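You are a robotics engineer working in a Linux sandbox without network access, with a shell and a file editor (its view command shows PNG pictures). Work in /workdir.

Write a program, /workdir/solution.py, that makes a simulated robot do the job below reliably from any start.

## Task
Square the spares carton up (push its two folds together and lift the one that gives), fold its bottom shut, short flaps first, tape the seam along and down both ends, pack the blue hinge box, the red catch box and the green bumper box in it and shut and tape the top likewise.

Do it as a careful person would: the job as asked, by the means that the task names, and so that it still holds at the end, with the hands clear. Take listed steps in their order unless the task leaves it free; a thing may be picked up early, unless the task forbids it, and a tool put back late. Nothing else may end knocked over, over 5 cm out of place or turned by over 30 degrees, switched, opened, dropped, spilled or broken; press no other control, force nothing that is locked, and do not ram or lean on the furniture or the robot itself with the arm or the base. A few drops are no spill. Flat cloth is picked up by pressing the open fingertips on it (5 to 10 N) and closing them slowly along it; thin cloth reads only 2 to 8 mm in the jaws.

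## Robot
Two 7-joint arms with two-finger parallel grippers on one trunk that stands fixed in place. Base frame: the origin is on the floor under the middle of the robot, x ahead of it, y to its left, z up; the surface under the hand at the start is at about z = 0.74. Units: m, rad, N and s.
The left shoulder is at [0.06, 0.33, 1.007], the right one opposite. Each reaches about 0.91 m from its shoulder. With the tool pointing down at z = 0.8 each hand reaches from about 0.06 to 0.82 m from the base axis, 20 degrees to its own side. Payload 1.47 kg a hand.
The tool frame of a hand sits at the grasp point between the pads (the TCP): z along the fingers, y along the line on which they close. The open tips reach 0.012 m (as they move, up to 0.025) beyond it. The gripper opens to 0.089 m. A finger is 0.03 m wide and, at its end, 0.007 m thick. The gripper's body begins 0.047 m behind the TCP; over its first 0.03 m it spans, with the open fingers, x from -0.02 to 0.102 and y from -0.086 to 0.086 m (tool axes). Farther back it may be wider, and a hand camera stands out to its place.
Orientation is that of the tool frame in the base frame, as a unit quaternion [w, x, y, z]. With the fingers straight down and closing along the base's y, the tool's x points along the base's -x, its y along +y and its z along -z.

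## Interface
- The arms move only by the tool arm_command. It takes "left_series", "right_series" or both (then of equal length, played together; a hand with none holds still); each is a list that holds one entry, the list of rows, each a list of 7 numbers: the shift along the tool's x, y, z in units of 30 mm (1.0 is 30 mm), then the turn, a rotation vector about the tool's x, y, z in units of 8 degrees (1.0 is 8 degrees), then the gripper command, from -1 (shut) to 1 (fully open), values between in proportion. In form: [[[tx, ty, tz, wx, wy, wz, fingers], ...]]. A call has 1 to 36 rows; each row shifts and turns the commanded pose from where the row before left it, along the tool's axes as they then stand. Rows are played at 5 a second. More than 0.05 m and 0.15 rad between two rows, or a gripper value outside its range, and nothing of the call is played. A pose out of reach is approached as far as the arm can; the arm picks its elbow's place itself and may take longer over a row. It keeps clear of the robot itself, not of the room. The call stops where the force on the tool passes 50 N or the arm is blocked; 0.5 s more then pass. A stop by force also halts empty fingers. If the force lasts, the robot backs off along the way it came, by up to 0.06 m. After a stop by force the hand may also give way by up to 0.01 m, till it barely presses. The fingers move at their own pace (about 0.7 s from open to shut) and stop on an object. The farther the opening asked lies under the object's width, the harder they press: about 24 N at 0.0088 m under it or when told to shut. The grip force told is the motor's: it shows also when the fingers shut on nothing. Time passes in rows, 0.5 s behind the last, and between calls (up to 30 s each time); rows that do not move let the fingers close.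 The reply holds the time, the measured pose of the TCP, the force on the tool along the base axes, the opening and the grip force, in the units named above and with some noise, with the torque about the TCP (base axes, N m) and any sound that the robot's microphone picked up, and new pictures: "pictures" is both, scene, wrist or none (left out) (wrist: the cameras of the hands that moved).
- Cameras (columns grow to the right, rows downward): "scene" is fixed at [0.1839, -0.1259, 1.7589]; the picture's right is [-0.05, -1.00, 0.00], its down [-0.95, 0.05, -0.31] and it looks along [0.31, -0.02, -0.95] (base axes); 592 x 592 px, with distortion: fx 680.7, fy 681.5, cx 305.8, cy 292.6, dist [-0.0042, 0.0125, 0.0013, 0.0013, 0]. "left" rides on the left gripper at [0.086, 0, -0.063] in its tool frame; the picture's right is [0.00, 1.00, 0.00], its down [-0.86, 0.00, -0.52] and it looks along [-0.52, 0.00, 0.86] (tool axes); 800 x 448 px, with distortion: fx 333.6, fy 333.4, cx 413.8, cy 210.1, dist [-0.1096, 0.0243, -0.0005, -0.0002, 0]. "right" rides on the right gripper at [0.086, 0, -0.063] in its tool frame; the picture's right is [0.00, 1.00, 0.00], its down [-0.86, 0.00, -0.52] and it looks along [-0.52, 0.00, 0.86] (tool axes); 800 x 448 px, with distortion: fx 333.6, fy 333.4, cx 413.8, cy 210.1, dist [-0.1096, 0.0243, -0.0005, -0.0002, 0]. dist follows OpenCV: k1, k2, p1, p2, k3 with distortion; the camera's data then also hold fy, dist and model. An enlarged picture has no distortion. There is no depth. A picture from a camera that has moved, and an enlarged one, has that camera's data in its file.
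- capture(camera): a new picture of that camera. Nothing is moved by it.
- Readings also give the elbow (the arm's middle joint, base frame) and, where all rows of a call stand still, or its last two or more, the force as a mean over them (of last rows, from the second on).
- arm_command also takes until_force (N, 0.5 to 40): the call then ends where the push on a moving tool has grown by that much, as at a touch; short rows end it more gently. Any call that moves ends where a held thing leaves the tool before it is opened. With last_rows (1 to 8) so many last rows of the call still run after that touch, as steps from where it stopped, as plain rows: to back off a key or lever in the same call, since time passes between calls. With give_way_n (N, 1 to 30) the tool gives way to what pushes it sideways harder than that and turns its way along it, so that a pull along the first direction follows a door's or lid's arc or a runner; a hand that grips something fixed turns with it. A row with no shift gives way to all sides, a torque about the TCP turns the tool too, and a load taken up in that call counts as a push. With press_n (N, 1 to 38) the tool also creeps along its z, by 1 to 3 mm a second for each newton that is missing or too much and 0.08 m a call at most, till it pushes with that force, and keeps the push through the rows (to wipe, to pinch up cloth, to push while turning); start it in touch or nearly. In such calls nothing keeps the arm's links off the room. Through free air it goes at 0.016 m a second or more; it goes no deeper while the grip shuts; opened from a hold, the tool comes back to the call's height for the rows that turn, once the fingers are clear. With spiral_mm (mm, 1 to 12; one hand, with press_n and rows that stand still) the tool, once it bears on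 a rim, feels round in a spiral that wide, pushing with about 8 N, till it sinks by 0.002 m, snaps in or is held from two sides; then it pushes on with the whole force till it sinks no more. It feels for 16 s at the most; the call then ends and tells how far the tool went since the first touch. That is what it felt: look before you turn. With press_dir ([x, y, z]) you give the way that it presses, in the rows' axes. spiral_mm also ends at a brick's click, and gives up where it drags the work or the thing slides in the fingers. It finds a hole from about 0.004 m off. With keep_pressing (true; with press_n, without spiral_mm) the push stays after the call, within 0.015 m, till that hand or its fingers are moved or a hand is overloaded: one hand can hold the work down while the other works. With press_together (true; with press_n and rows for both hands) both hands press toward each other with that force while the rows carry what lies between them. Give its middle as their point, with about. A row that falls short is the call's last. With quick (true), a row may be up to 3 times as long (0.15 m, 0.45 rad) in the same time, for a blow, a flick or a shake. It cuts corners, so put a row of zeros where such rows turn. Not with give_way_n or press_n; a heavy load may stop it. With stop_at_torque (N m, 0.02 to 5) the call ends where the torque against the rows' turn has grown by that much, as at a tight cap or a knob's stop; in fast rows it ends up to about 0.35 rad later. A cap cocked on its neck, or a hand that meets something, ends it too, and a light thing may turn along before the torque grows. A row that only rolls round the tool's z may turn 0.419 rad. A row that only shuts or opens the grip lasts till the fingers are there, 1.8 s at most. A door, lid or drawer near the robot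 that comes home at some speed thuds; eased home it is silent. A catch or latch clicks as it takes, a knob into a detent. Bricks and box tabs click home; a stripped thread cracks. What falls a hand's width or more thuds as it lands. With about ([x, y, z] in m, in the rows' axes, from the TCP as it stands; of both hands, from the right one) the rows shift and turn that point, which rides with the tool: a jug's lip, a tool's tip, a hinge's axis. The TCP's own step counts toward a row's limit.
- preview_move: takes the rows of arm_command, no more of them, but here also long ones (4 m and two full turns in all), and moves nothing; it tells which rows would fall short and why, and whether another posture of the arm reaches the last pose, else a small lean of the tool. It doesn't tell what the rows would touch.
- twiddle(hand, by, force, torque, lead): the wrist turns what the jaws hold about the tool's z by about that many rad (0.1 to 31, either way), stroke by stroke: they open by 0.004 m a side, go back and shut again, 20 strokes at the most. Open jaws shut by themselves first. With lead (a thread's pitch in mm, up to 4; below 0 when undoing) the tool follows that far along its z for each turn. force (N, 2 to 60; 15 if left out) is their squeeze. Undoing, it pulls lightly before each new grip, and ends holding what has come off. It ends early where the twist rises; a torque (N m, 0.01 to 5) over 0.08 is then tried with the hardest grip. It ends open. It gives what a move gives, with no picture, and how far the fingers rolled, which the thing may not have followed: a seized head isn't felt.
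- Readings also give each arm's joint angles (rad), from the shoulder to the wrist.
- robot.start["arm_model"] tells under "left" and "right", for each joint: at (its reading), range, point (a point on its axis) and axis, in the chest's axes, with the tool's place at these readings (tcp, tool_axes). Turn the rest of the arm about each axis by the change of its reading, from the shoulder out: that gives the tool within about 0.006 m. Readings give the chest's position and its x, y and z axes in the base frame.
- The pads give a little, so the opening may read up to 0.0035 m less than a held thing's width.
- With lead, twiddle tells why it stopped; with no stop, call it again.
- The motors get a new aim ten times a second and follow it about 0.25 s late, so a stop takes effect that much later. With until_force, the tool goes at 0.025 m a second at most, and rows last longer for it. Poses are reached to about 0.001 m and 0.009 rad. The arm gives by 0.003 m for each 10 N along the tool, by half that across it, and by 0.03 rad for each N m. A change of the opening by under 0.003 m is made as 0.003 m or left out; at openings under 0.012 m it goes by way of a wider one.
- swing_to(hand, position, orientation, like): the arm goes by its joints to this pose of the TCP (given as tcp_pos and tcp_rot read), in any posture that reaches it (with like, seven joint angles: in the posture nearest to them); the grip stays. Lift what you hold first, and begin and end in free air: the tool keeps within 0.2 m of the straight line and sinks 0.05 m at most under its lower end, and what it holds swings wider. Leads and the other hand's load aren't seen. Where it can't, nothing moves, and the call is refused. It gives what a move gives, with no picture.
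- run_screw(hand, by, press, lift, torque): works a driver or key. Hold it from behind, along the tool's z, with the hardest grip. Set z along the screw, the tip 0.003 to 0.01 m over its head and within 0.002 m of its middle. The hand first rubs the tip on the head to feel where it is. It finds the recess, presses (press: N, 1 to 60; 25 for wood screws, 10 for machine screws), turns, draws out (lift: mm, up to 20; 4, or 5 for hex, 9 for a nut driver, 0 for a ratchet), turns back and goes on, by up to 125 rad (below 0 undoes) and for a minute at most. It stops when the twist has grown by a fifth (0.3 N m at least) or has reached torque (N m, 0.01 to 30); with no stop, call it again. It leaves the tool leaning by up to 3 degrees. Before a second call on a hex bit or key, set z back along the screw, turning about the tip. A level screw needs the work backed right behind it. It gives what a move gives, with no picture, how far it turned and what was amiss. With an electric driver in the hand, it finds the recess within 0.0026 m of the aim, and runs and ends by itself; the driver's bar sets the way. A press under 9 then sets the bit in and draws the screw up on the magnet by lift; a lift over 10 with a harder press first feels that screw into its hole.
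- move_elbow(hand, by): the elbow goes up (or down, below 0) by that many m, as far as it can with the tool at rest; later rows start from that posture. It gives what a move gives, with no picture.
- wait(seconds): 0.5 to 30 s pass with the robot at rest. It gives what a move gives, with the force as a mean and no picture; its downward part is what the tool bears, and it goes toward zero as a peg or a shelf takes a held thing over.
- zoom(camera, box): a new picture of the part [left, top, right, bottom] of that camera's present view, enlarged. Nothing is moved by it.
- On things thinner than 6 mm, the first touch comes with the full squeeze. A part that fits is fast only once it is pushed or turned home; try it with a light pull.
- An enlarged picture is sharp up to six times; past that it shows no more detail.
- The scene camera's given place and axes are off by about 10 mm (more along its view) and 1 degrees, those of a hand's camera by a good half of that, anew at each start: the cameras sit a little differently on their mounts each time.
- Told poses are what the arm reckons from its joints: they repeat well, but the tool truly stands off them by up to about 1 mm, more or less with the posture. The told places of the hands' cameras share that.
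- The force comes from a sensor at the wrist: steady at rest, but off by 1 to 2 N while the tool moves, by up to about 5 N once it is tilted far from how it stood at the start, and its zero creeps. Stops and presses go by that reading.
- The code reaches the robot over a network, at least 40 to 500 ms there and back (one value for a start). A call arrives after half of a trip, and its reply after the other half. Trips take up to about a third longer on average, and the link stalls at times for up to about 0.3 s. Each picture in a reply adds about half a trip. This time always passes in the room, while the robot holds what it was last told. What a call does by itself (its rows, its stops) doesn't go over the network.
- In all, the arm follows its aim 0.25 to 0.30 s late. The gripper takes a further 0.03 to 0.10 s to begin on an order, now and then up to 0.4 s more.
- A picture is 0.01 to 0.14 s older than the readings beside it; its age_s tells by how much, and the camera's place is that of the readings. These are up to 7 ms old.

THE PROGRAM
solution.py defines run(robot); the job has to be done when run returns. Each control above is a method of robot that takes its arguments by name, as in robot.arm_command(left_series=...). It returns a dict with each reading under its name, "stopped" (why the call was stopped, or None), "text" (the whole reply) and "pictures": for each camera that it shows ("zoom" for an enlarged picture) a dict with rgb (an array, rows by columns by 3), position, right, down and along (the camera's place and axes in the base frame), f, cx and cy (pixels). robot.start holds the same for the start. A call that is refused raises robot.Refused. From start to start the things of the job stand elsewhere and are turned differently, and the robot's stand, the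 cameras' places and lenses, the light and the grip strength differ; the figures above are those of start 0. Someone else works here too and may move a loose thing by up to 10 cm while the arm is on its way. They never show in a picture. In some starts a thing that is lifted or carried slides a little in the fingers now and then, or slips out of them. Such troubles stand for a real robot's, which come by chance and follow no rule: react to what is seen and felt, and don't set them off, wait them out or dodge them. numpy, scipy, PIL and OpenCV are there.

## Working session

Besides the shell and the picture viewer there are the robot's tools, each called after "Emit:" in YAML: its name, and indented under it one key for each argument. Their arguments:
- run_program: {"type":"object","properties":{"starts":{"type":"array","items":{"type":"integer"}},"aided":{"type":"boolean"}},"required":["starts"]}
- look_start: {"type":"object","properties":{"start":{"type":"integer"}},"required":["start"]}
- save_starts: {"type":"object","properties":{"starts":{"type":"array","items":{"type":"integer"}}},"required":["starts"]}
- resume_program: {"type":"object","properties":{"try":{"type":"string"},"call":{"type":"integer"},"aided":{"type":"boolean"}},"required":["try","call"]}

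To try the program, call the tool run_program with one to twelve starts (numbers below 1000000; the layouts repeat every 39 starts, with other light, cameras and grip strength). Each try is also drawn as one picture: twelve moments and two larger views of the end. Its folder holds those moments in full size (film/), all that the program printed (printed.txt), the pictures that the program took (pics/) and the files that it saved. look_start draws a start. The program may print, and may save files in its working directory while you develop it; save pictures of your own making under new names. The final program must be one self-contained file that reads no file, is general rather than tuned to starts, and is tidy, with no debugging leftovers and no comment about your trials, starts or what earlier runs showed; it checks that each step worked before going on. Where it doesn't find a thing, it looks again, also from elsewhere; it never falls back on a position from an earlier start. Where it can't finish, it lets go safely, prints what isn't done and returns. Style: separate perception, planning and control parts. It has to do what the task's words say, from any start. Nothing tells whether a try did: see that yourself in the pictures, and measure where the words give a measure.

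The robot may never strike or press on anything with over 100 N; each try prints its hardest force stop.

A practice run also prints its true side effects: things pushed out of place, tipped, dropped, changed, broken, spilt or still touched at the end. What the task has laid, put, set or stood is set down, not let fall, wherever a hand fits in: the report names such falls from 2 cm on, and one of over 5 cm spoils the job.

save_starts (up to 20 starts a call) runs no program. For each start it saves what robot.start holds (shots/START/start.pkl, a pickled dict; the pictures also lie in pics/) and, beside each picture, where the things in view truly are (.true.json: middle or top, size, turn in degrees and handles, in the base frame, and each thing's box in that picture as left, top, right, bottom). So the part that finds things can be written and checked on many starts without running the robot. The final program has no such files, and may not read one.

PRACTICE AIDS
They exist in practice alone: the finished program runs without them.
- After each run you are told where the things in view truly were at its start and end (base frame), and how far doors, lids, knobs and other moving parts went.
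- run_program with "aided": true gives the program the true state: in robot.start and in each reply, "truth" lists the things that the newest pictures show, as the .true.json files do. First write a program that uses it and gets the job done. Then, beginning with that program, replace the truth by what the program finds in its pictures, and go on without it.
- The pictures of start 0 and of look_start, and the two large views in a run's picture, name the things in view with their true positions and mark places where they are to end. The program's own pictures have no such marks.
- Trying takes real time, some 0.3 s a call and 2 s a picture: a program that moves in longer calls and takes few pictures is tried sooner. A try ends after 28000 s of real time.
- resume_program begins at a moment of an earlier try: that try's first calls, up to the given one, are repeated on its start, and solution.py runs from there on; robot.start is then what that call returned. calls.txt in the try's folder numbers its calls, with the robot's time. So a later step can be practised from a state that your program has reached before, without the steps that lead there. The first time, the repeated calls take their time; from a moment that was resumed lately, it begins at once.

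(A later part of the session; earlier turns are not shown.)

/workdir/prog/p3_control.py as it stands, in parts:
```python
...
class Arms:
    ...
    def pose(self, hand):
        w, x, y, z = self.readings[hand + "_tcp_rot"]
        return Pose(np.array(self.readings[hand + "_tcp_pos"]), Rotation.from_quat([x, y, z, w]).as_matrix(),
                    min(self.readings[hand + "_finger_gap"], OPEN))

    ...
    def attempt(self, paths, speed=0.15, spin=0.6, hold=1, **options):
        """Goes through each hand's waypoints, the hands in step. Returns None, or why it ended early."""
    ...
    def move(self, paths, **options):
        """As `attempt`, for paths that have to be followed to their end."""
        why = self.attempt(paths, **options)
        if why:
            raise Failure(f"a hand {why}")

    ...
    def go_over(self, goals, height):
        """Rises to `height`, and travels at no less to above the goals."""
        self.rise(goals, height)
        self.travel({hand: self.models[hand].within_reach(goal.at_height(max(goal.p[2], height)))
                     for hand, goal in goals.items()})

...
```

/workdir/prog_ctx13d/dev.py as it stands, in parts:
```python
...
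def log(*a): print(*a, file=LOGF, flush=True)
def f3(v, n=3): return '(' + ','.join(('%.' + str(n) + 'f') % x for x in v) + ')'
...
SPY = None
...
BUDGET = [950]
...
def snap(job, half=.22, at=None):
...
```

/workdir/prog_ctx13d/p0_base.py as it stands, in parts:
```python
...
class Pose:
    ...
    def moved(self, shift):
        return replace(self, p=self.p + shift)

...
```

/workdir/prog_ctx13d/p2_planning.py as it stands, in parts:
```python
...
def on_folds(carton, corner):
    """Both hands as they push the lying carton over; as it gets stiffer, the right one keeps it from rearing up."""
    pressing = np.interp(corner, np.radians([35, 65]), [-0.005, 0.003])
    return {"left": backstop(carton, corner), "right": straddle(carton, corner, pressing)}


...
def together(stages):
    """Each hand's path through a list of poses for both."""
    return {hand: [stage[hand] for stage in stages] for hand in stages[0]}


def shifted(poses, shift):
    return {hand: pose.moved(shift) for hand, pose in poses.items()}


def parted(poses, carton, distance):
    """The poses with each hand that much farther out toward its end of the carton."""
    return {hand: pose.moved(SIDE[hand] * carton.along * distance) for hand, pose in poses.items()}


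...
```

```bash
cd /workdir && tail -90 runs/102_start230/log.txt | cut -c1-230; sed -n 330,469p prog/p1_perception.py
```

```text
-- slide_carton lying (0.5250,-0.0300) h-109.0 a2.0 (0,0,0,0,0,0,0,0) @71
[72] 177s x1 |l F(-0.3,0.1,-0.3) e(0,-2,0)
[73] 180s x10 |l F(-0.1,-0.5,-0.5) e(-1,-1,1) |r F(-0.1,-0.2,-0.1)
[74] 182s x3 |l F(0.2,-0.5,-0.5) |r F(-0.0,-0.2,-0.1)
[75] 184s x9 |l F(-0.2,-0.3,-0.1) |r F(-0.2,-0.1,0.0)
[76] 185s x2 |l F(-0.3,-0.3,-0.4) |r F(-0.2,-0.3,-0.1)
[77] 186s x2 |l F(0.4,-1.7,4.4) e(-1,1,3) |r F(1.7,-1.1,6.6) e(-0,-0,2)
[78] 187s x2 |l F(0.6,-3.3,6.6) e(-1,1,4) |r F(2.4,-1.6,9.4) e(-0,-0,3)
[79] 188s x2 |l F(1.1,-3.7,7.9) e(-1,1,5) |r F(2.7,-1.6,11.1) e(-0,-0,4)
[80] 190s x2 |l F(1.3,-3.7,7.9) e(-1,1,5) |r F(2.4,-1.4,9.1) e(-0,-0,3)
[81] 194s x16 |l F(-1.2,1.2,6.2) e(-3,1,4) |r F(2.3,-0.4,7.6) e(-1,1,3)
[82] 195s x3 |l F(0.5,-0.2,-0.3) |r F(-0.1,-0.0,-0.1)
[83] 198s x10 |l F(0.0,-0.1,0.0) e(-1,1,-1) |r F(-0.2,-0.1,-0.3) e(-1,1,-1)
  >> find_carton[2] lying (0.5235,-0.0193) h-109.2 a1.7 (-1,0,1,-1,0,0,0,1) s=0.89 ERR (-1.1,-2.0) h0.2 a-0.6 true(0,0,0,0) 0.2s
-- park_boxes @85
-- park_boxes @85
-- lift_fold @85
[86] 203s x10 |l F(0.0,0.0,-0.1) |r F(-0.2,0.0,-0.2)
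[87] 205s x4 |l F(-0.3,0.1,0.2) |r F(-0.4,0.2,-0.3)
[88] 207s x10 |l F(0.0,-0.1,-0.2) |r F(-0.3,0.2,-0.1)
[89] 208s x2 |l F(0.2,-0.3,2.3) |r F(-0.3,0.1,-0.1)
[90] 210s x2 |l F(0.1,0.0,2.5) |r F(0.3,-1.2,2.7)
[91] 211s x3 |l F(-1.4,-0.1,2.4) |r F(1.9,0.0,2.9)
[92] 212s x3 |l F(-1.7,0.5,2.5) |r F(2.2,-0.3,3.5)
[93] 214s x3 |l F(-6.4,-0.2,3.1) e(-5,-0,1) |r F(9.9,-0.5,5.7) e(4,1,1)
[94] 215s x3 |l F(-14.8,-2.0,4.6) e(-11,1,1) r(-0.1,1.0,0.2) |r F(18.0,0.3,3.5) e(9,1,-1) r(-0.1,-0.8,-0.3)
[95] 216s x3 |l F(-22.9,-0.9,3.2) e(-18,1,-0) r(-0.2,1.6,0.2) |r F(26.4,0.2,5.6) e(14,1,-1) r(-0.2,-0.9,-0.3)
[96] 217s x2 |l F(-28.6,-1.6,4.0) e(-24,2,-0) r(-0.2,2.0,0.2) |r F(31.4,1.0,4.8) e(16,0,-2) r(-0.3,-1.2,-0.4)
[97] 218s x2 |l F(-30.1,-0.6,2.1) e(-26,1,-1) r(-0.2,2.1,0.2) |r F(30.6,0.9,2.6) e(16,0,-4) r(-0.2,-1.3,-0.4)
[98] 222s x12 |l F(-23.8,-1.1,1.8) e(-20,1,-1) r(-0.1,1.7,0.2) |r F(21.8,0.9,1.9) e(11,1,-2) r(-0.2,-0.8,-0.2)
[99] 225s x14 |l F(-3.0,-0.1,-0.1) e(-3,-1,-1) |r F(4.0,0.6,0.3) e(1,-0,-1)
[100] 228s x11 |l F(-3.7,-0.3,0.0) e(-3,-1,-1) |r F(3.2,0.0,2.3)
[101] 230s x9 |l F(-0.1,0.1,-0.2) |r F(-0.2,0.0,-0.2)
[102] 232s x2 |l F(0.3,-0.1,-0.2) |r F(-0.2,0.2,-0.2)
[103] 233s x6 |l F(-0.3,-0.4,-0.5) e(-1,-1,1) |r F(0.1,0.1,0.0)
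[104] 237s x10 |l F(-0.1,0.1,-0.4) |r F(-0.1,-0.1,-0.3)
  >> find_carton[2] lying (0.5223,-0.0206) h-109.3 a24.5 (-1,-1,-0,-0,1,0,0,0) s=0.86 ERR (-0.6,-1.7) h-0.0 a-0.6 true(0,-0,0,0) 0.3s
-- park_boxes @106
-- bend_past_square @106
[107] 240s x8 |l F(-0.3,0.1,-0.4) |r F(-0.2,0.2,-0.1)
[108] 243s x9 |l F(-0.1,0.2,-0.5) |r F(-0.1,0.1,-0.1)
[109] 246s x16 |l F(-0.2,0.0,0.2) e(-14,0,0) |r F(-0.2,0.2,-0.2) e(13,-0,0) !! stopped in row 14 (left hand): touch
!!!! RETRY Failure('a hand met something') square_carton>bend_past_square>approach>move
   snap riw=25 baw=155 lew=25 ribf=-0 ritf=-0 lebf=0 babf=0 letf=0 batf=0 frbf=0 frtf=0
-- let_go @110
[111] 251s x20 |l F(-0.1,-0.1,-0.6) |r F(-0.1,-0.0,-0.3)
[112] 254s x8 |l F(-0.1,0.1,-0.1) e(1,0,-1) |r F(-0.1,0.1,-0.3) e(-1,1,-1)
  >> find_carton[2] lying (0.5222,-0.0204) h-109.2 a24.3 (-1,-1,-0,-0,1,0,0,0) s=0.86 ERR (-0.7,-1.9) h-0.0 a-0.8 true(0,-0,0,0) 0.2s
[115] 258s x14 |l F(-0.2,0.0,-0.8) |r F(-0.2,0.2,-0.1)
  >> find_box[4] blue (0.4094,0.3218) h55.8 s=0.72 ERR (-2.6,-0.2) h0.8 1.2s
  >> find_box[4] red (0.6473,0.3225) h10.7 s=0.92 ERR (-2.7,0.5) h0.7 1.2s
  >> find_box[4] green (0.5263,0.3035) h114.3 s=0.18 ERR (-4.7,-17.5) h59.3 0.7s
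[118] 264s x4 |l F(-0.2,-0.2,-0.6) |r F(-0.1,0.1,0.0)
  >> find_box[2] green (0.5216,0.2965) h100.3 s=0.17 ERR (-9.4,-24.5) h45.3 0.5s
[121] 267s x5 |l F(-0.2,-0.3,-0.6) |r F(-0.1,0.2,0.0)
  >> find_box[2] green (0.5341,0.3146) h61.3 s=0.38 ERR (3.1,-6.4) h6.3 0.8s
[124] 272s x10 |l F(0.3,-0.1,-0.4) |r F(-0.1,0.3,-0.1)
  >> find_box[2] green (0.5299,0.3232) h54.9 s=0.89 ERR (-1.1,2.2) h-0.1 0.7s
-- square_carton @126
-- park_boxes @126
-- bend_past_square @126
[127] 277s x17 |l F(-0.1,0.1,-0.5) |r F(-0.1,-0.0,-0.2) e(-1,0,1)
[128] 280s x9 |l F(-0.1,-0.0,-0.3) |r F(-0.1,0.1,0.0)
[129] 283s x16 |l F(-0.2,0.2,-0.3) e(-15,1,0) |r F(0.1,0.1,-0.2) e(13,0,0) !! stopped in row 14 (left hand): touch
!!!! RETRY Failure('a hand met something') square_carton>bend_past_square>approach>move
   snap riw=25 baw=155 lew=25 ribf=-0 ritf=-0 lebf=0 babf=0 letf=0 batf=0 frbf=0 frtf=0
-- let_go @130
[131] 288s x20 |l F(-0.2,-0.3,-0.4) e(1,-1,-1) |r F(-0.1,0.1,-0.3)
[132] 291s x10 |l F(-0.2,-0.2,-0.4) e(1,-1,-1) |r F(-0.2,0.0,-0.4)
  >> find_carton[2] lying (0.5223,-0.0206) h-109.2 a24.4 (-2,-1,-0,0,1,0,0,0) s=0.87 ERR (-0.5,-1.7) h0.0 a-0.7 true(0,-0,0,0) 0.2s
[135] 296s x14 |l F(-0.2,-0.2,-0.5) |r F(-0.1,0.2,-0.1)
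  >> find_box[4] blue (0.4092,0.3221) h56.0 s=0.73 ERR (-2.8,0.1) h1.0 1.6s
  >> find_box[4] red (0.6473,0.3229) h10.6 s=0.92 ERR (-2.7,0.9) h0.6 0.8s
  >> find_box[4] green (0.5215,0.2960) h100.6 s=0.18 ERR (-9.5,-25.0) h45.6 0.7s
[138] 301s x4 |l F(-0.2,-0.4,-0.6) |r F(-0.2,0.3,-0.1)
  >> find_box[2] green (0.5214,0.2960) h100.4 s=0.18 ERR (-9.6,-25.0) h45.4 0.4s
[141] 304s x5 |l F(-0.2,-0.1,-0.2) e(-0,0,-2) |r F(-0.0,0.3,-0.1)
  >> find_box[2] green (0.5336,0.3150) h61.1 s=0.39 ERR (2.6,-6.0) h6.1 0.8s
[144] 308s x10 |l F(-0.3,-0.4,-0.3) |r F(-0.1,0.5,0.1)
  >> find_box[2] green (0.5301,0.3235) h55.1 s=0.89 ERR (-0.9,2.5) h0.1 1.0s
-- square_carton @146
-- park_boxes @146
-- bend_past_square @146
[147] 314s x17 |l F(-0.4,-0.1,-0.3) e(-2,-0,-1) |r F(-0.1,0.3,-0.2)
[148] 317s x9 |l F(-0.2,-0.3,-0.1) |r F(-0.2,0.3,-0.1)
[149] 321s x16 |l F(0.2,-0.2,0.4) e(-9,0,0) |r F(-0.1,0.2,-0.2) e(7,0,0) !! stopped in row 15 (left hand): touch
!!!! RETRY Failure('a hand met something') square_carton>bend_past_square>approach>move
   snap riw=25 baw=155 lew=25 ribf=-0 ritf=-0 lebf=0 babf=0 letf=0 batf=0 frbf=0 frtf=0
FAILED too many retries
end @150 cpu 72
    return found


def tape_contrast(view, points, aside):
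    """By how much the picture is more orange on both sides of the points than farther out; 0 where they are hidden."""
    contrasts = []
    for way in (-aside, aside):
        near, far = (view.project(points + way * offset) for offset in (0.01, 0.042))
        redder, bluer, _ = (view.sample(view.image, near) - view.sample(view.image, far)).T
        shown = (view.sample(view.clear, near) == 1) & (view.sample(view.clear, far) == 1)
        contrasts.append(shown * (redder + 0.5 * np.maximum(-bluer, 0)))
    return np.min(contrasts, axis=0)


def find_tape(views, carton):
    """For the seam and for each end wall below it, the length that does not show tape on both its sides."""
    step = 0.002
    stretches = [(Z, carton.top + np.outer(np.arange(-0.09, 0.091, step), carton.along))]
    stretches += [(outward, carton.top + outward * (LENGTH / 2 + CARD) - np.outer(np.arange(0.008, 0.041, step), Z))
                  for outward in (-carton.along, carton.along)]
    contrasts = [np.max([tape_contrast(view, points, carton.across) * (unit(view.eye.p - points[0]) @ outward > 0.25)
                         for view in views], axis=0) for outward, points in stretches]
    return [step * np.sum(contrast < 0.2) for contrast in contrasts]


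def overlap(view, hull, block):
    """The share of a patch that lies within the block's outline, and the share of the outline that it fills."""
    outline = cv2.convexHull(view.project(block.corners()).astype(np.float32))
    common, _ = cv2.intersectConvexConvex(hull, outline)
    return common / cv2.contourArea(hull), common / max(cv2.contourArea(outline), 1.0)


def fit_box(view, guess):
    return fit([view], guess, guess.colour, np.array([0.01, 0.01, 0.3]), (20, 12, 8, 5, 3, 3))


def fit_box_to_patch(view, hull, colour, size):
    """The box that a patch belongs to; from above, its label leaves only a band of its colour."""
    middle = view.point_at(centroid(hull), size[2] / 2)[:2]
    guesses = [Box(colour, middle + level(heading + pi / 2)[:2] * size[1] * aside, heading, size)
               for heading in np.radians(np.arange(0, 180, 12)) for aside in (-0.28, 0.0, 0.28)]
    fits = []
    for guess in sorted(guesses, key=lambda guess: -np.prod(overlap(view, hull, *guess.blocks())))[:6]:
        box, support = fit_box(view, guess)
        within, filled = overlap(view, hull, *box.blocks())
        fits.append((box, support * within * min(1.0, 0.4 + filled) * (1.0 if size == BOX_SIZES[colour] else 0.7)))
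    return best_of(fits)


def find_box(views, colour, passed_over):
    """The box of this colour on the table, whichever face it lies on, outside some circles (middle, radius)."""
    length, width, height = BOX_SIZES[colour]
    patches = [(view, hull, view.point_at(centroid(hull), height / 2)[:2])
               for view in views for hull in view.patches(colour)]
    return best_of(fit_box_to_patch(view, hull, colour, size) for view, hull, xy in patches
                   if 0.15 < xy[0] < 1.05 and -0.8 < xy[1] < 0.55
                   and all(norm(xy - middle) > radius for middle, radius in passed_over)
                   for size in ((length, width, height), (length, height, width), (width, height, length)))


def find_box_again(view, box):
    """The box as it lies now, if that is about where it did; glare may wash out a part of its colour."""
    seen, support = fit_box(view, box)
    return seen, support if seen.is_at(box, 0.008, rad(10)) else 0.0


def shows_inside(views, carton, colour):
    """Whether a box of this colour is seen inside the open carton; its label leaves only a band of the colour."""
    step = 0.003
    spots = grid((step - LENGTH / 2, LENGTH / 2), (step - WIDTH / 2, WIDTH / 2), step)
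    points = on_table(carton.xy, 0.04) + spots @ [carton.along, carton.across]
    count = max(((view.shows(colour, points) == 1) & ~hidden(points, -1, carton.walls(), view.eye.p)).sum()
                for view in views)
    return count * step ** 2 > 0.04 * BOX_SIZES[colour][0] * BOX_SIZES[colour][1]


def stance_likeness(view, gun):
    """How well the picture suits the gun's stance (0 to 1): on edge it shows its tape, upside down not its core."""
    def share(colour, points):
        return view.shows(colour, gun.place.apply(points)).mean() if len(points) else 0.0
    offsets = np.array([[-0.015], [0.0], [0.015]])
    if gun.stance not in ON_EDGE:
        return 1.0 if gun.stance == RIGHT_WAY_UP else 1 - share("red", GUN_HUB - [0, 0.005, 0.028] + X * offsets)
    eye, roller = gun.place.inverse().apply(view.eye.p), GUN_ROLLER + Z * offsets
    roll = [GUN_HUB + way * TAPE_RADIUS + Z * offsets for way in map(level, np.arange(0, 2 * pi, pi / 12))
            if way @ unit(eye - GUN_HUB) > 0.35]
    tape = np.vstack(roll + [roller] * (1 + len(roll)))  # the two count alike
    tape = tape[~hidden(tape, -1, [GUN_PLATE, GUN_EDGEWISE_HANDLE], eye)]
    return min(1.0, share("tape", tape) / 0.75)


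def guns_by_core(view):
    """Guesses that take a red patch for what shows of the gun's core; each with its points that should be red."""
    handle = GUN_BARE_HANDLE.points([np.linspace(-1, 1, 10), (0,), (0,)], inset=0.004)
    core = GUN_CORE.middle + [level(a) * 0.03 for a in np.arange(0, 2 * pi, pi / 5)]
    rim = GUN_CORE_RIM.points([np.linspace(-1, 1, 5), (-1, 1), (0,)])
    for stance in GUN_RESTS if view.patches("red") else ():
        place, mark = Gun.lying(np.zeros(2), 0.0, stance).place, rim if stance == UPSIDE_DOWN else core
        pivot, red = place.apply(mark.mean(0)), np.vstack([mark, handle])
        spots = np.array([view.point_at(centroid(hull), pivot[2] - TABLE)[:2] for hull in view.patches("red")])
        for turns in np.radians(np.arange(360)).reshape(2, -1):
            xy, turn, _ = best_placement([view], "red", place.apply(red), pivot, spots, turns)
            yield Gun.lying(xy - (rotation(Z * turn) @ pivot)[:2], turn, stance), red


def guns_by_handle(view):
    """Guesses that take a red patch for the handle of a gun on its edge; each with its points that should be red."""
    red = GUN_EDGEWISE_HANDLE.points([np.linspace(-1, 1, 10), (0,), (-1, 1)], inset=0.005)
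    patches = view.patches("red")
    for stance in ON_EDGE if patches else ():
        for turns in np.radians(np.arange(0, 360, 6)).reshape(4, -1):
            trials = []
            for hull, turn in itertools.product(patches, turns):
                handle = Gun.lying(np.zeros(2), turn, stance).blocks()[1]
                middle = view.point_at(centroid(hull), handle.middle[2] - TABLE)
                trials.append((Gun.lying((middle - handle.middle)[:2], turn, stance),
                               np.prod(overlap(view, hull, replace(handle, middle=middle)))))
            yield best_of(trials)[0], red


def find_gun(views):
    """The gun on the table, however it lies."""
    fits = []
    for view in views:
        for guess, red in itertools.chain(guns_by_core(view), guns_by_handle(view)):
            reaches = (14, 8, 5, 3, 3) if guess.stance in ON_EDGE else (8, 5, 3, 3)
            gun, support = fit([view], guess, "red", np.array([0.01, 0.01, 1e-4, 1e-4, 1e-4, 0.1]), reaches)
            fits.append((gun, support * view.shows("red", gun.place.apply(red)).mean() * stance_likeness(view, gun)))
    return best_of(fits)


def find_gun_hold(view, hold):
    """Where the hand is in the axes of the gun that it holds about as `hold` says."""
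    spread = np.array([0.01, 0.002, 0.01, 0.03, 0.2, 0.03])
    guesses = [Pose(hold.p + X * slide, rotation(Y * rad(turn)) @ hold.R)
               for slide in (0, -0.015, 0.015) for turn in (0, -6)]
    gun, support = best_of(fit([view], Gun(view.tool.then(guess.inverse())), "red", spread, (40, 25, 15, 8, 5, 3, 3))
                           for guess in guesses)
    gun = gun.with_parameters(gun.nudge * [1, 0, 1, 0, 1, 0])  # it can only slide and turn in the plane of the jaws
    return gun.place.inverse().then(view.tool), support
```

```bash
cd /workdir && cat prog/p3_control.py; grep -n "def on_folds" -B30 -A40 prog/p2_planning.py
```

```text
# ======================================================================================
# Control
# ======================================================================================

ROW_SECONDS, ROW_SHIFT, ROW_TURN, MOST_ROWS = 0.2, 0.03, rad(8), 36
TOUCHED, BLOCKED, TOO_FAR, DROPPED = "met something", "was blocked", "could not reach", "lost what it held"


class Arms:
    """Moves the two hands along paths given in the base frame, and keeps the latest readings."""

    def __init__(self, robot):
        self.robot = robot
        self.readings = dict(robot.start)
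        self.models = {hand: ArmModel(robot.start, hand) for hand in HANDS}
        self.aim = {hand: self.pose(hand) for hand in HANDS}
        self.loads = {}  # the width of what a hand holds

    # ---- readings

    def _call(self, control, **arguments):
        try:
            reply = control(**arguments)
        except self.robot.Refused as refusal:
            raise Failure(f"the robot refused a call ({refusal})") from None
        self.readings.update(reply)
        return reply

    def pose(self, hand):
        w, x, y, z = self.readings[hand + "_tcp_rot"]
        return Pose(np.array(self.readings[hand + "_tcp_pos"]), Rotation.from_quat([x, y, z, w]).as_matrix(),
                    min(self.readings[hand + "_finger_gap"], OPEN))

    def forces(self):
        return {hand: np.array(self.readings[hand + "_ft_force"]) for hand in HANDS}

    def joints(self, hand):
        return np.array(self.readings[hand + "_joint angles"])

    def picture(self, hand):
        return self._call(self.robot.capture, camera=hand)["pictures"][hand]

    def wait(self, seconds):
        self._call(self.robot.wait, seconds=seconds)

    # ---- playing rows

    def _settle(self, *hands):
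        """Takes the measured poses as the commanded ones, as the robot does after a stop."""
        for hand in hands:
            self.aim[hand] = self.pose(hand).opened(self.aim[hand].gap)

    def _rows(self, hand, poses):
        rows = []
        for pose in poses:
            last = self.aim[hand]
            self.aim[hand] = pose = pose.opened(last.gap if pose.gap is None else pose.gap)
            shift = last.R.T @ (pose.p - last.p) / ROW_SHIFT
            turn = rotation_vector(last.R.T @ pose.R) / ROW_TURN
            rows.append([*shift.tolist(), *turn.tolist(), float(np.clip(2 * pose.gap / OPEN - 1, -1, 1))])
        return rows

    def _command(self, paths, options):
        before = dict(self.aim)
        series = {hand + "_series": [self._rows(hand, path)] for hand, path in paths.items()}
        try:
            return self._call(self.robot.arm_command, pictures="none", **series, **options)
        except Failure:
            self.aim = before  # none of the rows was played
            raise

    def _lost_a_load(self):
        before = len(self.loads)
        self.loads = {hand: width for hand, width in self.loads.items() if self.pose(hand).gap > width / 2}
        return len(self.loads) < before

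    def _play(self, paths, **options):
        """Plays one pose a row. Returns None, or why it ended early."""
        row, count = 0, len(next(iter(paths.values())))
        while row < count:
            reply = self._command({hand: path[row:row + MOST_ROWS] for hand, path in paths.items()}, options)
            stopped, too_far = reply["stopped"], "out of reach" in reply["text"]
            self._settle(*(HANDS if stopped else paths if too_far else ()))
            if self._lost_a_load():
                return DROPPED
            if not stopped:
                if too_far:
                    return TOO_FAR
                row += MOST_ROWS
            elif "left the tool" in stopped:  # also told when fingers merely cease to press on something
                row += max(int(re.search(r"row (\d+)", stopped).group(1)) - 1, 0)
            else:
                return TOUCHED if "as much as was asked" in stopped else BLOCKED
        return None

    # ---- moves

    def attempt(self, paths, speed=0.15, spin=0.6, hold=1, **options):
        """Goes through each hand's waypoints, the hands in step. Returns None, or why it ended early."""
        paths = {hand: path if isinstance(path, list) else [path] for hand, path in paths.items()}
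        rows = {hand: [] for hand in paths}
        here = {hand: self.aim[hand] for hand in paths}
        for i in range(max(map(len, paths.values()))):
            there = {hand: path[min(i, len(path) - 1)] for hand, path in paths.items()}
            turns = {hand: rotation_vector(here[hand].R.T @ there[hand].R) for hand in paths}
            seconds = max(max(norm(there[hand].p - here[hand].p) / speed, norm(turns[hand]) / spin) for hand in paths)
            steps = max(1, math.ceil(seconds / ROW_SECONDS))
            for hand in paths:
                a, b = here[hand], there[hand]
                rows[hand] += [Pose(a.p + (b.p - a.p) * s, a.R @ rotation(turns[hand] * s), b.gap)
                               for s in np.arange(1, steps + 1) / steps]
            here = there
        return self._play({hand: path + path[-1:] * hold for hand, path in rows.items()}, **options)

    def move(self, paths, **options):
        """As `attempt`, for paths that have to be followed to their end."""
        why = self.attempt(paths, **options)
        if why:
            raise Failure(f"a hand {why}")

    def approach(self, paths, force=7.0):
        """Goes slowly along paths that should be free, but are not if something has been moved."""
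        self.move(paths, speed=0.025, until_force=force)

    def touch(self, paths, force=3.0, speed=0.025):
        """Goes along the paths until a hand meets something. Tells whether one did."""
        why = self.attempt(paths, speed=speed, hold=0, until_force=force)
        if why in (TOO_FAR, DROPPED):
            raise Failure(f"a hand {why}")
        return why is not None

    def push(self, wanted, most, free=None, give=0.0006):
        """Shifts the hands in short steps until each pushes as wanted: {hand: [(direction, force), ...]}.

        No hand goes farther than `most`. `free` is what the hands felt before they touched,
        and `give` about how far they yield for each newton.
        """
        free, start = free or self.forces(), dict(self.aim)
        pushes = [(hand, way, force) for hand in wanted for way, force in wanted[hand]]
        slack = np.array([0.8 + 0.06 * force for _, _, force in pushes])
        gains, last = np.full(len(pushes), give), np.zeros(len(pushes))
        for _ in range(20):
            missing = np.array([force + (self.forces()[hand] - free[hand]) @ way for hand, way, force in pushes])
            steps = np.clip(missing * gains, -0.006, 0.006) * (abs(missing) > slack)
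            gains[steps * last < 0] /= 3
            last = np.where(steps == 0, last, steps)
            if abs(steps).max() < 0.0003:
                return
            goals = {hand: self.aim[hand] for hand in wanted}
            for (hand, way, _), step in zip(pushes, steps):
                goals[hand] = goals[hand].moved(way * step)
            if any(norm(goals[hand].p - start[hand].p) > most for hand in wanted):
                break
            self.move(goals, speed=0.03)
        if np.any(missing > 2 * slack):
            raise Failure("a hand found nothing to push on")

    def grip(self, hand, width):
        """Shuts the jaws. Tells whether they hold something of this width."""
        self._play({hand: [self.aim[hand].opened(SHUT)] * 3})
        if abs(self.pose(hand).gap - width) < 0.005:
            self.loads[hand] = width
        return hand in self.loads

    def release(self, hand, gap):
        self.loads.pop(hand, None)
        self._play({hand: [self.aim[hand].opened(gap)] * 3})

    def set_down(self, hand, pose, gap):
        """Lowers what the hand holds from just above `pose` until it stands, and opens the jaws to `gap`."""
        self.touch({hand: pose.moved(-Z * 0.012).opened(None)}, force=2.5, speed=0.015)
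        self.release(hand, gap)

    # ---- through free air

    def stretch(self, goals, **options):
        """Goes straight toward the goals, as far as the arms reach."""
        why = goals and self.attempt({hand: self.models[hand].within_reach(goals[hand]) for hand in goals}, **options)
        if why in (BLOCKED, DROPPED):
            raise Failure(f"a hand {why}")

    def rise(self, hands, height, speed=0.2):
        """Lifts those of the hands that are lower straight up to `height`."""
        self.stretch({hand: self.aim[hand].at_height(height) for hand in hands if self.aim[hand].p[2] < height - 0.005},
                     speed=speed, hold=0)

    def travel(self, goals):
        """Goes straight to the goals, each wrist turning the way round that its joints allow."""
        planned = {hand: self.models[hand].posture(goal, self.joints(hand))[0] for hand, goal in goals.items()}
        paths = {hand: self.models[hand].transit(self.aim[hand], goal, self.joints(hand), planned[hand])
                 for hand, goal in goals.items()}
        why = TOO_FAR
        if all(paths.values()):
            count = max(map(len, paths.values()))
            why = self._play({hand: path + path[-1:] * (count + 2 - len(path)) for hand, path in paths.items()})
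        if why in (BLOCKED, DROPPED):
            raise Failure(f"a hand {why}")
        for hand, goal in goals.items():
            if why:
                self.swing(hand, goal)
            elif hand not in self.loads and is_contorted(self.joints(hand), planned[hand]):
                with suppress(Failure):
                    self.swing(hand, goal)
            self._settle(hand)

    def go_over(self, goals, height):
        """Rises to `height`, and travels at no less to above the goals."""
        self.rise(goals, height)
        self.travel({hand: self.models[hand].within_reach(goal.at_height(max(goal.p[2], height)))
                     for hand, goal in goals.items()})

    def raise_elbows(self):
        """Takes up the usual posture again where an upper arm has rolled aside, which would bring its forearm low."""
        for hand in HANDS:
            if abs(self.joints(hand)[2] - self.models[hand].posture(self.aim[hand])[0][2]) > 0.2:
                self.swing(hand, self.aim[hand])

    def swing(self, hand, goal):
        """Goes to `goal` by the joints, into the arm's usual posture."""
        x, y, z, w = Rotation.from_matrix(goal.R).as_quat().tolist()
        like, _ = self.models[hand].posture(goal)
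        self._call(self.robot.swing_to, hand=hand, position=goal.p.tolist(), orientation=[w, x, y, z],
                   like=like.tolist())
        self._settle(hand)
        self.move({hand: goal})
        self._settle(hand)
180-def lift_path(carton, touching, squeeze, corners):
181-    """Each hand's waypoints, from the poses where they touch the folds; `squeeze` eases as the carton opens."""
182-    paths = {hand: [] for hand in HANDS}
183-    for corner in corners:
184-        share = np.interp(corner, np.radians([4, 7, 10, 15, 25, 40]), [1.0, 0.9, 0.73, 0.45, 0.23, 0.08])
185-        below_fold = np.interp(corner, np.radians([25, 50]), [0.0, 0.004])
186-        rise = lifted_fold(carton, corner) - lifted_fold(carton, FLAT_CORNER) - Z * below_fold
187-        paths["left"].append(touching["left"].moved(carton.along * squeeze * share))
188-        paths["right"].append(touching["right"].moved(rise - carton.along * squeeze * share))
189-    return paths
190-
191-
192-def backstop(carton, corner):
193-    """The left hand at the foot of its end wall, leaning back so that the wall can come over."""
194-    lean, lift = rad(44), 0.002
195-    height = 2 * FINGER_HALF_WIDTH * sin(lean) + lift - CARD
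196-    inward = min(0.019, (height * cos(corner) - CARD) / sin(corner))
197-    return at_fold(carton, "left", lean, -inward).moved(Z * lift)
198-
199-
200-def straddle(carton, corner, pressing):
201-    """The right hand astride the lifted fold: one finger behind the end wall, the other over the upper wall."""
202-    lean = rad(25)
203-    axes = leaning(-carton.along, lean, carton.across)
204-    depth = STRADDLE_GAP * sin(lean) + pressing
205-    tip = (lifted_fold(carton, corner) + (carton.along + Z) * CARD
206-           - Z * depth - carton.along * depth * min(math.tan(lean), 1 / math.tan(corner)))
207-    return fingertips_at(tip, axes, STRADDLE_GAP, y=math.copysign(STRADDLE_GAP / 2, axes[:, 1] @ carton.along))
208-
209-
210:def on_folds(carton, corner):
211-    """Both hands as they push the lying carton over; as it gets stiffer, the right one keeps it from rearing up."""
212-    pressing = np.interp(corner, np.radians([35, 65]), [-0.005, 0.003])
213-    return {"left": backstop(carton, corner), "right": straddle(carton, corner, pressing)}
214-
215-
216-def clamp(middle, heading, roll, spread=0.0):
217-    """Both hands with their fingertips on the end walls, or `spread` away; they turn the carton by `roll`."""
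218-    up = Z * cos(roll) + level(heading + pi / 2) * sin(roll)
219-    poses = {}
220-    for hand in HANDS:
221-        outward = SIDE[hand] * level(heading)
222-        axes = frame(-outward * cos(CLAMP_SLOPE) - up * sin(CLAMP_SLOPE), -up)
223-        poses[hand] = fingertips_at(middle + outward * (LENGTH / 2 + CARD + spread), axes, CLAMP_GAP,
224-                                    x=-FINGER_HALF_WIDTH)
225-    return poses
226-
227-
228-def next_carry(carton, stance):
229-    """The carton after one more carry on its way to stand for taping, and the angles between which the hands roll."""
230-    same, swapped = carton.flaps, np.roll(carton.flaps, 4)
231-    if carton.stance == stance:
232-        return replace(FOR_TAPING, stance=stance, flaps=same), np.radians([15, 15])
233-    if carton.stance == BOTTOM_UP:
234-        return replace(FOR_TURNING, flaps=swapped), np.radians([20, -70])
235-    if stance == BOTTOM_UP:
236-        return replace(FOR_TAPING, flaps=swapped), np.radians([-68, 22])
237-    return replace(FOR_TURNING, stance=UPRIGHT, flaps=same), np.radians([45, -45])
238-
239-
240-def carry_path(carton, goal, rolls, spread):
241-    """Each hand's waypoints for taking the clamped carton to just above `goal`, rolling from one angle to the other."""
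242-    turn = wrap(goal.heading - carton.heading)
243-    height = 0.16 if rolls[0] != rolls[1] else carton.middle[2] - TABLE + 0.015
244-    stages = [clamp(on_table(carton.xy + (goal.xy - carton.xy) * s, height), carton.heading + turn * s,
245-                    rolls[0] + (rolls[1] - rolls[0]) * s, spread) for s in np.linspace(0, 1, 13)]
246-    return together(stages + [clamp(goal.middle + Z * 0.008, goal.heading, rolls[1], spread)])
247-
248-
249-def on_flap(wall, angle, radius, axes, side=1):
250-    """Shut fingertips on the outer (1) or inner (-1) side of a wall's upper flap, `radius` from the crease."""
```

```bash
cd /workdir && cat prog/dev.py | sed -n 1,176p; cat tools/mk.py; ls runs/102_start230 runs/102_start230/states | head -40; sed -n 160,180p prog/p2_planning.py
```

```text
# ================= DEV HARNESS (not part of the final program) =================
import base64, pickle, time, traceback, os, functools, sys
from scipy.optimize import least_squares
LOGF = open('log.txt', 'w'); JLOG = open('joints.txt', 'w')
def log(*a): print(*a, file=LOGF, flush=True)
def f3(v, n=3): return '(' + ','.join(('%.' + str(n) + 'f') % x for x in v) + ')'
def show(t):
    if isinstance(t, Carton): return f"{t.stance} {f3(t.xy,4)} h{math.degrees(t.heading):.1f} a{math.degrees(t.corner):.1f} {f3(np.degrees(t.flaps),0)}"
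    if isinstance(t, Box): return f"{t.colour} {f3(t.xy,4)} h{math.degrees(t.heading):.1f}" + ('' if t.size == BOX_SIZES[t.colour] else ' ON SIDE')
    if isinstance(t, Gun): return f"gun {f3(t.place.p,4)} h{math.degrees(t.heading):.1f}" + ('' if t.stance == RIGHT_WAY_UP else ' ' + t.stance)
    if isinstance(t, Pose): return f"pose {f3(t.p,4)} z{f3(t.R[:,2])}"
    return str(t)
class Spy:
    def __init__(s, r, n, model):
        s._r = r; s.n = n; s.start = dict(r.start); s.Refused = r.Refused; s.job = None; s.truth = None
        if model: s.start.update(model)
    def __getattr__(s, name):
        def call(**k):
            try: r = getattr(s._r, name)(**k)
            except s.Refused as e: s.n += 1; log(f'[{s.n}] {name} REFUSED {e}'); raise
            s.n += 1; s.truth = r.get('truth')
            if name in ('capture', 'zoom'): return r
            B = np.c_[s.job.carton.along, s.job.carton.across, Z] if s.job and s.job.carton else np.eye(3)
            o = f"[{s.n}] {r['clock']:.0f}s " + (name if name != 'arm_command' else 'x%d' % len([v for kk, v in k.items() if 'series' in kk][0][0]))
            for h in HANDS:
                F = B.T @ r[h + '_ft_force']
                if h + '_series' in k or norm(F) > 4 or k.get('hand') == h:
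                    o += f" |{h[0]} F{f3(F,1)}"
                    if s.job and h + '_series' in k:
                        e = B.T @ (np.array(r[h + '_tcp_pos']) - s.job.arms.aim[h].p) * 1000
                        if norm(e) > 1.5: o += f" e{f3(e,0)}"
                        w, x, y, z = r[h + '_tcp_rot']; e = np.degrees(B.T @ rotation_vector(Rotation.from_quat([x, y, z, w]).as_matrix() @ s.job.arms.aim[h].R.T))
                        if norm(e) > .8: o += f" r{f3(e,1)}"
                    if r[h + '_gripper_force'] > 3 and r[h + '_finger_gap'] > .003: o += ' g%.1f' % (r[h + '_finger_gap'] * 1000) + '/%.0f' % r[h + '_gripper_force']
            odd = [l for l in r['text'].split('\n') if not l.startswith(('left_', 'right_', 'chest', 'clock', 'left joints', 'right joints'))]
            odd = [l for l in odd if not l.startswith(('hardest press', 'stops so far'))]
            if any('leant' in l or 'blocked' in l for l in odd): print('CONTACT @%d' % s.n, odd)
            if odd: o += ' !! ' + ' '.join(odd).replace('approached as far as the arm can', '').replace('the force on the tool changed by as much as was asked', 'touch').split('; the commanded')[0][:160]
            if 'out of reach' in r['text'] or name in ('swing_to', 'move_elbow'): o += ''.join(f" {h[0]}q{f3(r[h + '_joint angles'],2)} el{f3(r[h + '_elbow'],2)}" for h in HANDS if h + ' hand out' in r['text'] or k.get('hand') == h)
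            log(o); JLOG.write(f"{s.n} " + ' '.join(f3(r[h + '_joint angles'],2) + f3(r[h + '_elbow'],2) for h in HANDS) + '\n'); JLOG.flush(); return r
        return call

def things(views):
    return {t['name']: t for v in views for t in (getattr(v, 'truth', None) or v.picture.get('truth') or [])}
def true_carton(views, guess):
    T = {k.replace('spares carton', '').strip(): t for k, t in things(views).items() if 'carton' in k}
    if guess is None or guess.stance == LYING and not guess.flaps.any():
        t = T['inside']; h = rad(t['yaw'])
        a = rad(T['left wall']['now']) if 'left wall' in T else (rad(180 - T['back wall']['now']) if 'back wall' in T else guess.corner)
        return Carton(LYING, np.array(t['top'][:2]) + .045 * level(h + pi / 2)[:2], h if guess is None else guess.heading + wrap(h - guess.heading), a)
    F = [t for k, t in T.items() if k.endswith('flap')]; P = np.array([t['pivot'] for t in F])
    def hinges(c): return np.array([w.middle + e * w.axes[:, 2] * w.half[2] for e in (1, -1) for w in c.walls()])
    def res(v):
        H = hinges(guess.with_parameters(np.r_[v, guess.flaps])); d = P[:, None] - H[None]
        return np.r_[d[np.arange(len(P)), np.linalg.norm(d, axis=2).argmin(1)].ravel(), 1e-3 * (v[3] - guess.corner)]
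    v0 = guess.parameters()[:4].copy(); v0[:2] += (P.mean(0) - guess.middle)[:2] * (len(P) == 8)
    r = least_squares(res, v0); c = guess.with_parameters(np.r_[r.x, guess.flaps]); fl = guess.flaps.copy()
    for t, i in zip(F, np.linalg.norm(P[:, None] - hinges(c)[None], axis=2).argmin(1)): fl[i] = rad(t['now'])
    if abs(r.fun).max() > .004: log('   truth misfit', len(P), abs(r.fun).max())
    return replace(c, flaps=fl)
def true_box(views, colour):
    t = [t for k, t in things(views).items() if k.startswith(colour) and 'box' in k]
    if t and t[0]['tilt'] > 3: log('   box tilted', t[0])
    return Box(colour, np.array(t[0]['centre'][:2]), rad(t[0]['yaw']), BOX_SIZES[colour]) if t else None
def true_gun(views):
    t = next((t for k, t in things(views).items() if 'tape gun' in k), None)
    return Gun.lying(np.array(t['centre'][:2]), rad(t['yaw']), [RIGHT_WAY_UP, HANDLE_UP if t["handles"][0][2] > .85 else ROLLER_UP if t["handles"][0][2] > .765 else ROLLER_DOWN, UPSIDE_DOWN][round(t['tilt'] / 90)]) if t else None
def true_hold(view):
    t = next((t for k, t in things([view]).items() if 'tape gun' in k), None); p, R = view.tool.p, view.tool.R
    if not t: return None
    c = R.T @ (np.array(t['centre']) - p); h = R.T @ (np.array(t['handles'][0]) - p)
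    v = GUN_HOLD.R.T @ Y; u = c - h; u = unit(u - v * (u @ v)); G = np.c_[u, v, np.cross(u, v)]
    return Pose(-G.T @ c, G.T)

SPY = None
COUNT = {}
BUDGET = [950]
def enc(o):
    if isinstance(o, (Carton, Box, Gun, Pose, Grasp, Camera, TableEdges)): return ('@', type(o).__name__, {k: enc(v) for k, v in o.__dict__.items()})
    if isinstance(o, dict): return {k: enc(v) for k, v in o.items()}
    if isinstance(o, list): return [enc(v) for v in o]
    return o
def dec(o):
    if isinstance(o, tuple) and len(o) == 3 and isinstance(o[0], str) and o[0] == '@': return globals()[o[1]](**{k: v for k, v in dec(o[2]).items() if k != 'side'})
    if isinstance(o, dict): return {k: dec(v) for k, v in o.items()}
    if isinstance(o, list): return [dec(v) for v in o]
    return o
def keep(tag, views, **more):
    os.makedirs('looks', exist_ok=True)
    for v in views:
        f = f"looks/v{v.picture['n']:04d}.pkl"
        if not os.path.exists(f): pickle.dump(dict(v.picture, rgb=cv2.imencode('.png', v.picture['rgb'])[1], tool=enc(v.tool)), open(f, 'wb'))
    pickle.dump(dict(tag=tag, more=enc(more), views=[v.picture['n'] for v in views], cameras=enc(SPY.job.scene.cameras)),
                open(f'looks/{SPY.n:04d}_{tag}_{len(os.listdir("looks"))}.pkl', 'wb'))
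_picture = Arms.picture
def picture(self, hand):
    p = _picture(self, hand); return dict(p, truth=self.robot.truth, hand=hand, n=self.robot.n)
Arms.picture = picture
def diff(a, b):
    if b is None or a is None: return ''
    if isinstance(a, Carton):
        return f" ERR {f3(np.c_[a.along, a.across][:2].T @ (a.xy - b.xy) * 1000, 1)} h{math.degrees(wrap(a.heading - b.heading)):.1f} a{math.degrees(a.corner - b.corner):.1f} true{f3(np.degrees(b.flaps[:4]), 0)}"
    if isinstance(a, Box): return f" ERR {f3((a.xy - b.xy) * 1000, 1)} h{math.degrees(wrap(a.heading - b.heading, pi)):.1f}"
    if isinstance(a, Gun): return f" ERR {f3((a.xy - b.xy) * 1000, 1)} h{math.degrees(wrap(a.heading - b.heading)):.1f} {b.stance * (b.stance != a.stance)}"
    return f" ERR {f3((a.p - b.p) * 1000, 1)} r{f3(np.degrees(rotation_vector(a.R @ b.R.T)), 1)}"
def watched(name, truth):
    f = globals()[name]
    def g(views, *a, **k):
        t0 = time.process_time(); r = f(views, *a, **k); dt = time.process_time() - t0
        vs = list(views) if isinstance(views, (list, tuple)) else [views]
        if not vs: return r
        o = f"{show(r[0])} s={r[1]:.2f}" if isinstance(r, tuple) else str(r if not isinstance(r, list) else np.round(r, 3))
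        if things(vs) and truth:
            try: o += diff(r[0], truth(vs, r[0], *a, **k))
            except Exception as e: o += f' (no truth {e!r})'
        log(f'  >> {name}[{len(vs)}] {o} {dt:.1f}s'); keep(name, vs, args=list(a), kw=k, result=r[0] if isinstance(r, tuple) else r); return r
    globals()[name] = g
watched('find_flat_carton', lambda v, r, *a: true_carton(v, r))
watched('find_carton', lambda v, r, *a: true_carton(v[-1:], replace(r, flaps=r.flaps + 1e-9)))
watched('find_box', lambda v, r, colour, c: true_box(v, colour))
watched('find_gun', lambda v, r: true_gun(v))
watched('find_gun_hold', lambda v, r, *a: true_hold(v[0]))
watched('find_box_again', lambda v, r, box: true_box(v, box.colour))
for _n in ('find_tape', 'shows_inside', 'find_table_edges'): watched(_n, None)

def pack_state(job):
    return dict(job=enc({k: v for k, v in job.__dict__.items() if k not in ('arms', 'scene')}), aim=enc(job.arms.aim), loads=job.arms.loads,
                scene=enc({k: v for k, v in job.scene.__dict__.items() if k != 'arms'}), n=job.arms.robot.n,
                model={k: job.arms.robot.start[k] for k in ('arm_model', 'chest position', 'chest axes')})
def where(e): return '>'.join(f.name for f in traceback.extract_tb(e.__traceback__) if f.name not in ('g', 'run', 'persist'))
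def traced(name, f):
    @functools.wraps(f)
    def g(self, *a, **k):
        if name == 'let_go':
            e = sys.exc_info()[1]; log('!!!! RETRY', repr(e), where(e)); print('retry @%d' % SPY.n, e, '|', where(e)); snap(self, .3)
            SPY.retries += 1
            if SPY.retries > DEV['retries']: raise KeyboardInterrupt
        if SPY.n > BUDGET[0]: print('over budget'); raise KeyboardInterrupt
        COUNT[name, str(a[:1])[:14]] = COUNT.get((name, str(a[:1])[:14]), 0) + 1
        if COUNT[name, str(a[:1])[:14]] > 5 + DEV['retries'] and name not in ('checked_hold', 'reach_down', 'topple_gun', 'lead_gun', 'lead_gun_home', 'return_gun', 'pull', 'carry', 'park_boxes', 'bring_carton', 'put_box'): print('loop in', name); raise KeyboardInterrupt
        log(f'-- {name}', *[show(x) for x in a if not isinstance(x, (dict, list)) and not callable(x)], f'@{self.arms.robot.n}')
        pickle.dump(pack_state(self), open(f'states/{self.arms.robot.n:04d}.pkl', 'wb'))
        return f(self, *a, **k)
    return g
os.makedirs('states', exist_ok=True)
for _n, _f in list(vars(Job).items()):
    if callable(_f) and not _n.startswith('_') and _n not in ('steps', 'persist', 'go_over', 'is_unhandy', 'step_aside', 'hold_flap', 'hover_at_box', 'hover', 'free_grasp', 'find_parking'): setattr(Job, _n, traced(_n, _f))
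def snap(job, half=.22, at=None):
    if not job.carton: return
    r = job.arms.robot; cam = dict(position=np.array([.184, -.126, 1.759]), right=np.array([-.05, -1, 0]), down=np.array([-.95, .05, -.31]), along=np.array([.31, -.02, -.95]))
    if 'scene' in r.start.get('pictures', {}): cam = {k: np.array(r.start['pictures']['scene'][k]) for k in cam}
    d = (job.carton.middle if at is None else at) - cam['position']; z = d @ cam['along']; k = min(half * 680 / z, 295)
    u = np.clip(300 + 680 * (d @ cam['right']) / z, k, 592 - k); v = np.clip(296 + 680 * (d @ cam['down']) / z, k, 592 - k)
    r.zoom(camera='scene', box=[int(u - k), int(v - k), int(u + k), int(v + k)])
    log('   snap', ' '.join(f"{''.join(w[:2] if i == 0 else w[0] for i, w in enumerate(t['name'].split()[2:]))}={t['now']:.0f}" for t in r.truth or [] if 'now' in t),
        *[f"{t['name'][:3]}{f3(np.c_[job.carton.along, job.carton.across, Z].T @ (np.array(t['centre']) - on_table(job.carton.xy)))}y{(t['yaw'] - math.degrees(job.carton.heading)) % 180:.0f}t{t['tilt']:.0f}" for t in r.truth or [] if t['name'].endswith(' box') and norm(np.array(t['centre'][:2]) - job.carton.xy) < .15])
def run(robot):
    global SPY
    st = pickle.loads(base64.b64decode(DEV['state'])) if DEV['state'] else None
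    SPY = spy = Spy(robot, st['n'] if st else 0, st and st['model']); job = Job(spy); spy.job = job; spy.retries = 0; t0 = time.process_time()
    if st: job.__dict__.update(dec(st['job'])); job.arms.aim = dec(st['aim']); job.arms.loads = st['loads']; job.scene.__dict__.update(dec(st['scene']))
    try:
        if 'experiment' in globals(): experiment(job)
        else:
            for i, (name, step) in list(enumerate(job.steps()))[DEV['first']:DEV['last']]:
                log(f'==== step {i} {name} @{spy.n}'); job.persist(step)
        log('FINISHED'); print('finished @%d' % spy.n)
    except KeyboardInterrupt: log('FAILED too many retries')
    except Exception as e:
        log('FAILED', ''.join(traceback.format_exception(e)[-4:]) if not isinstance(e, Failure) else repr(e) + ' in ' + where(e))
        print('FAILED', repr(e), where(e))
        try: snap(job, .3)
        except Exception: pass
    pickle.dump(pack_state(job), open(f'states/{spy.n:04d}.pkl', 'wb')); log('end @%d cpu %.0f' % (spy.n, time.process_time() - t0))
#!/usr/bin/env python3
"""mk.py final | mk.py [-t] [-s TRY:CALL] [-f first] [-l last] [-x exp.py]"""
import sys,argparse,base64,glob,os,py_compile
os.chdir('/workdir')
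src=''.join(open(f).read() for f in sorted(glob.glob('prog/p[0-9]*.py')))
if sys.argv[1:]!=['final']:
    a=argparse.ArgumentParser(); a.add_argument('-r',type=int,default=6); a.add_argument('-s'); a.add_argument('-f',type=int,default=0); a.add_argument('-l',type=int,default=99); a.add_argument('-x'); a=a.parse_args()
    st=None
    if a.s:
        t,n=a.s.split(':'); st=base64.b64encode(open(glob.glob(f'runs/{t}*/states/{int(n):04d}.pkl')[0],'rb').read()).decode()
    src+=f"\nDEV={dict(retries=a.r,state=st,first=a.f,last=a.l)!r}\n"+open('prog/dev.py').read()+(open(a.x).read() if a.x else '')
open('solution.py','w').write(src); py_compile.compile('solution.py',doraise=True); print('built',len(src.split('\n')))
runs/102_start230:
calls.txt
film
film.png
joints.txt
log.txt
looks
pics
printed.txt
solution.py
states

runs/102_start230/states:
0015.pkl
0024.pkl
0033.pkl
0040.pkl
0048.pkl
0055.pkl
0064.pkl
0071.pkl
0085.pkl
0106.pkl
0110.pkl
0126.pkl
0130.pkl
0146.pkl
0150.pkl
             for lean in np.radians([22, 8, 35, -6, -20, 48])]
    return next(filter(model.follows, paths), paths[0])


def at_fold(carton, hand, lean, distance=0.0):
    """The hand behind its fold of the lying carton, the heels of its fingertips on the table.

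    The lean sets how high the leading edges of the fingertips are.
    """
    inward = -SIDE[hand] * carton.along
    fold = on_table(carton.xy) - inward * (LENGTH / 2 + (WIDTH if hand == "right" else 0.0))
    edge = fold - inward * distance + Z * 2 * FINGER_HALF_WIDTH * sin(lean)
    return fingertips_at(edge, leaning(inward, lean), SQUEEZE_GAP, x=-FINGER_HALF_WIDTH)


def lifted_fold(carton, corner):
    """Where the fold that gives is when the carton has opened to the angle `corner`."""
    return on_table(carton.xy, CARD) + carton.along * (LENGTH / 2 + WIDTH * cos(corner)) + Z * WIDTH * sin(corner)


def lift_path(carton, touching, squeeze, corners):
```

```bash
cd /workdir && cat > exp/bk1.py <<'EOF'
def experiment(job):
    BUDGET[0] = SPY.n + 60
    arms, carton = job.arms, job.carton
    seats = on_folds(carton, carton.corner); apart = parted(seats, carton, 0.022)
    job.go_over(apart); arms.move(shifted(apart, Z * 0.05), speed=0.1)
    arms.move({"left": apart["left"].moved(Z * 0.006)}, speed=0.05)
    for dz in (0.004, 0.003, 0.002, 0.001, 0.0, -0.001, -0.002):
        arms.move({"left": apart["left"].moved(Z * dz)}, speed=0.01, hold=3)
        log('dz', dz, 'tcp', f3(arms.pose("left").p - apart["left"].p, 4), 'gap', arms.pose("left").gap, 'M', arms.readings['left_moment'])
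    arms.move({"left": apart["left"].moved(Z * 0.05)}, speed=0.05)
    r = arms.attempt({"left": apart["left"]}, speed=0.025, until_force=7.0)
    log(r, f3(arms.pose("left").p - apart["left"].p, 4)); log(arms.readings['text'])
    arms.move({"left": apart["left"].moved(Z * 0.05)}, speed=0.05)
    r = arms.attempt(together([apart, parted(seats, carton, 0.004)]), speed=0.025, until_force=7.0)
    log(r, f3(arms.pose("left").p - apart["left"].p, 4)); log(arms.readings['text'])
    snap(job)
EOF
python3 tools/mk.py -s 102_start230:106 -x exp/bk1.py
```

```text
built 2502
```

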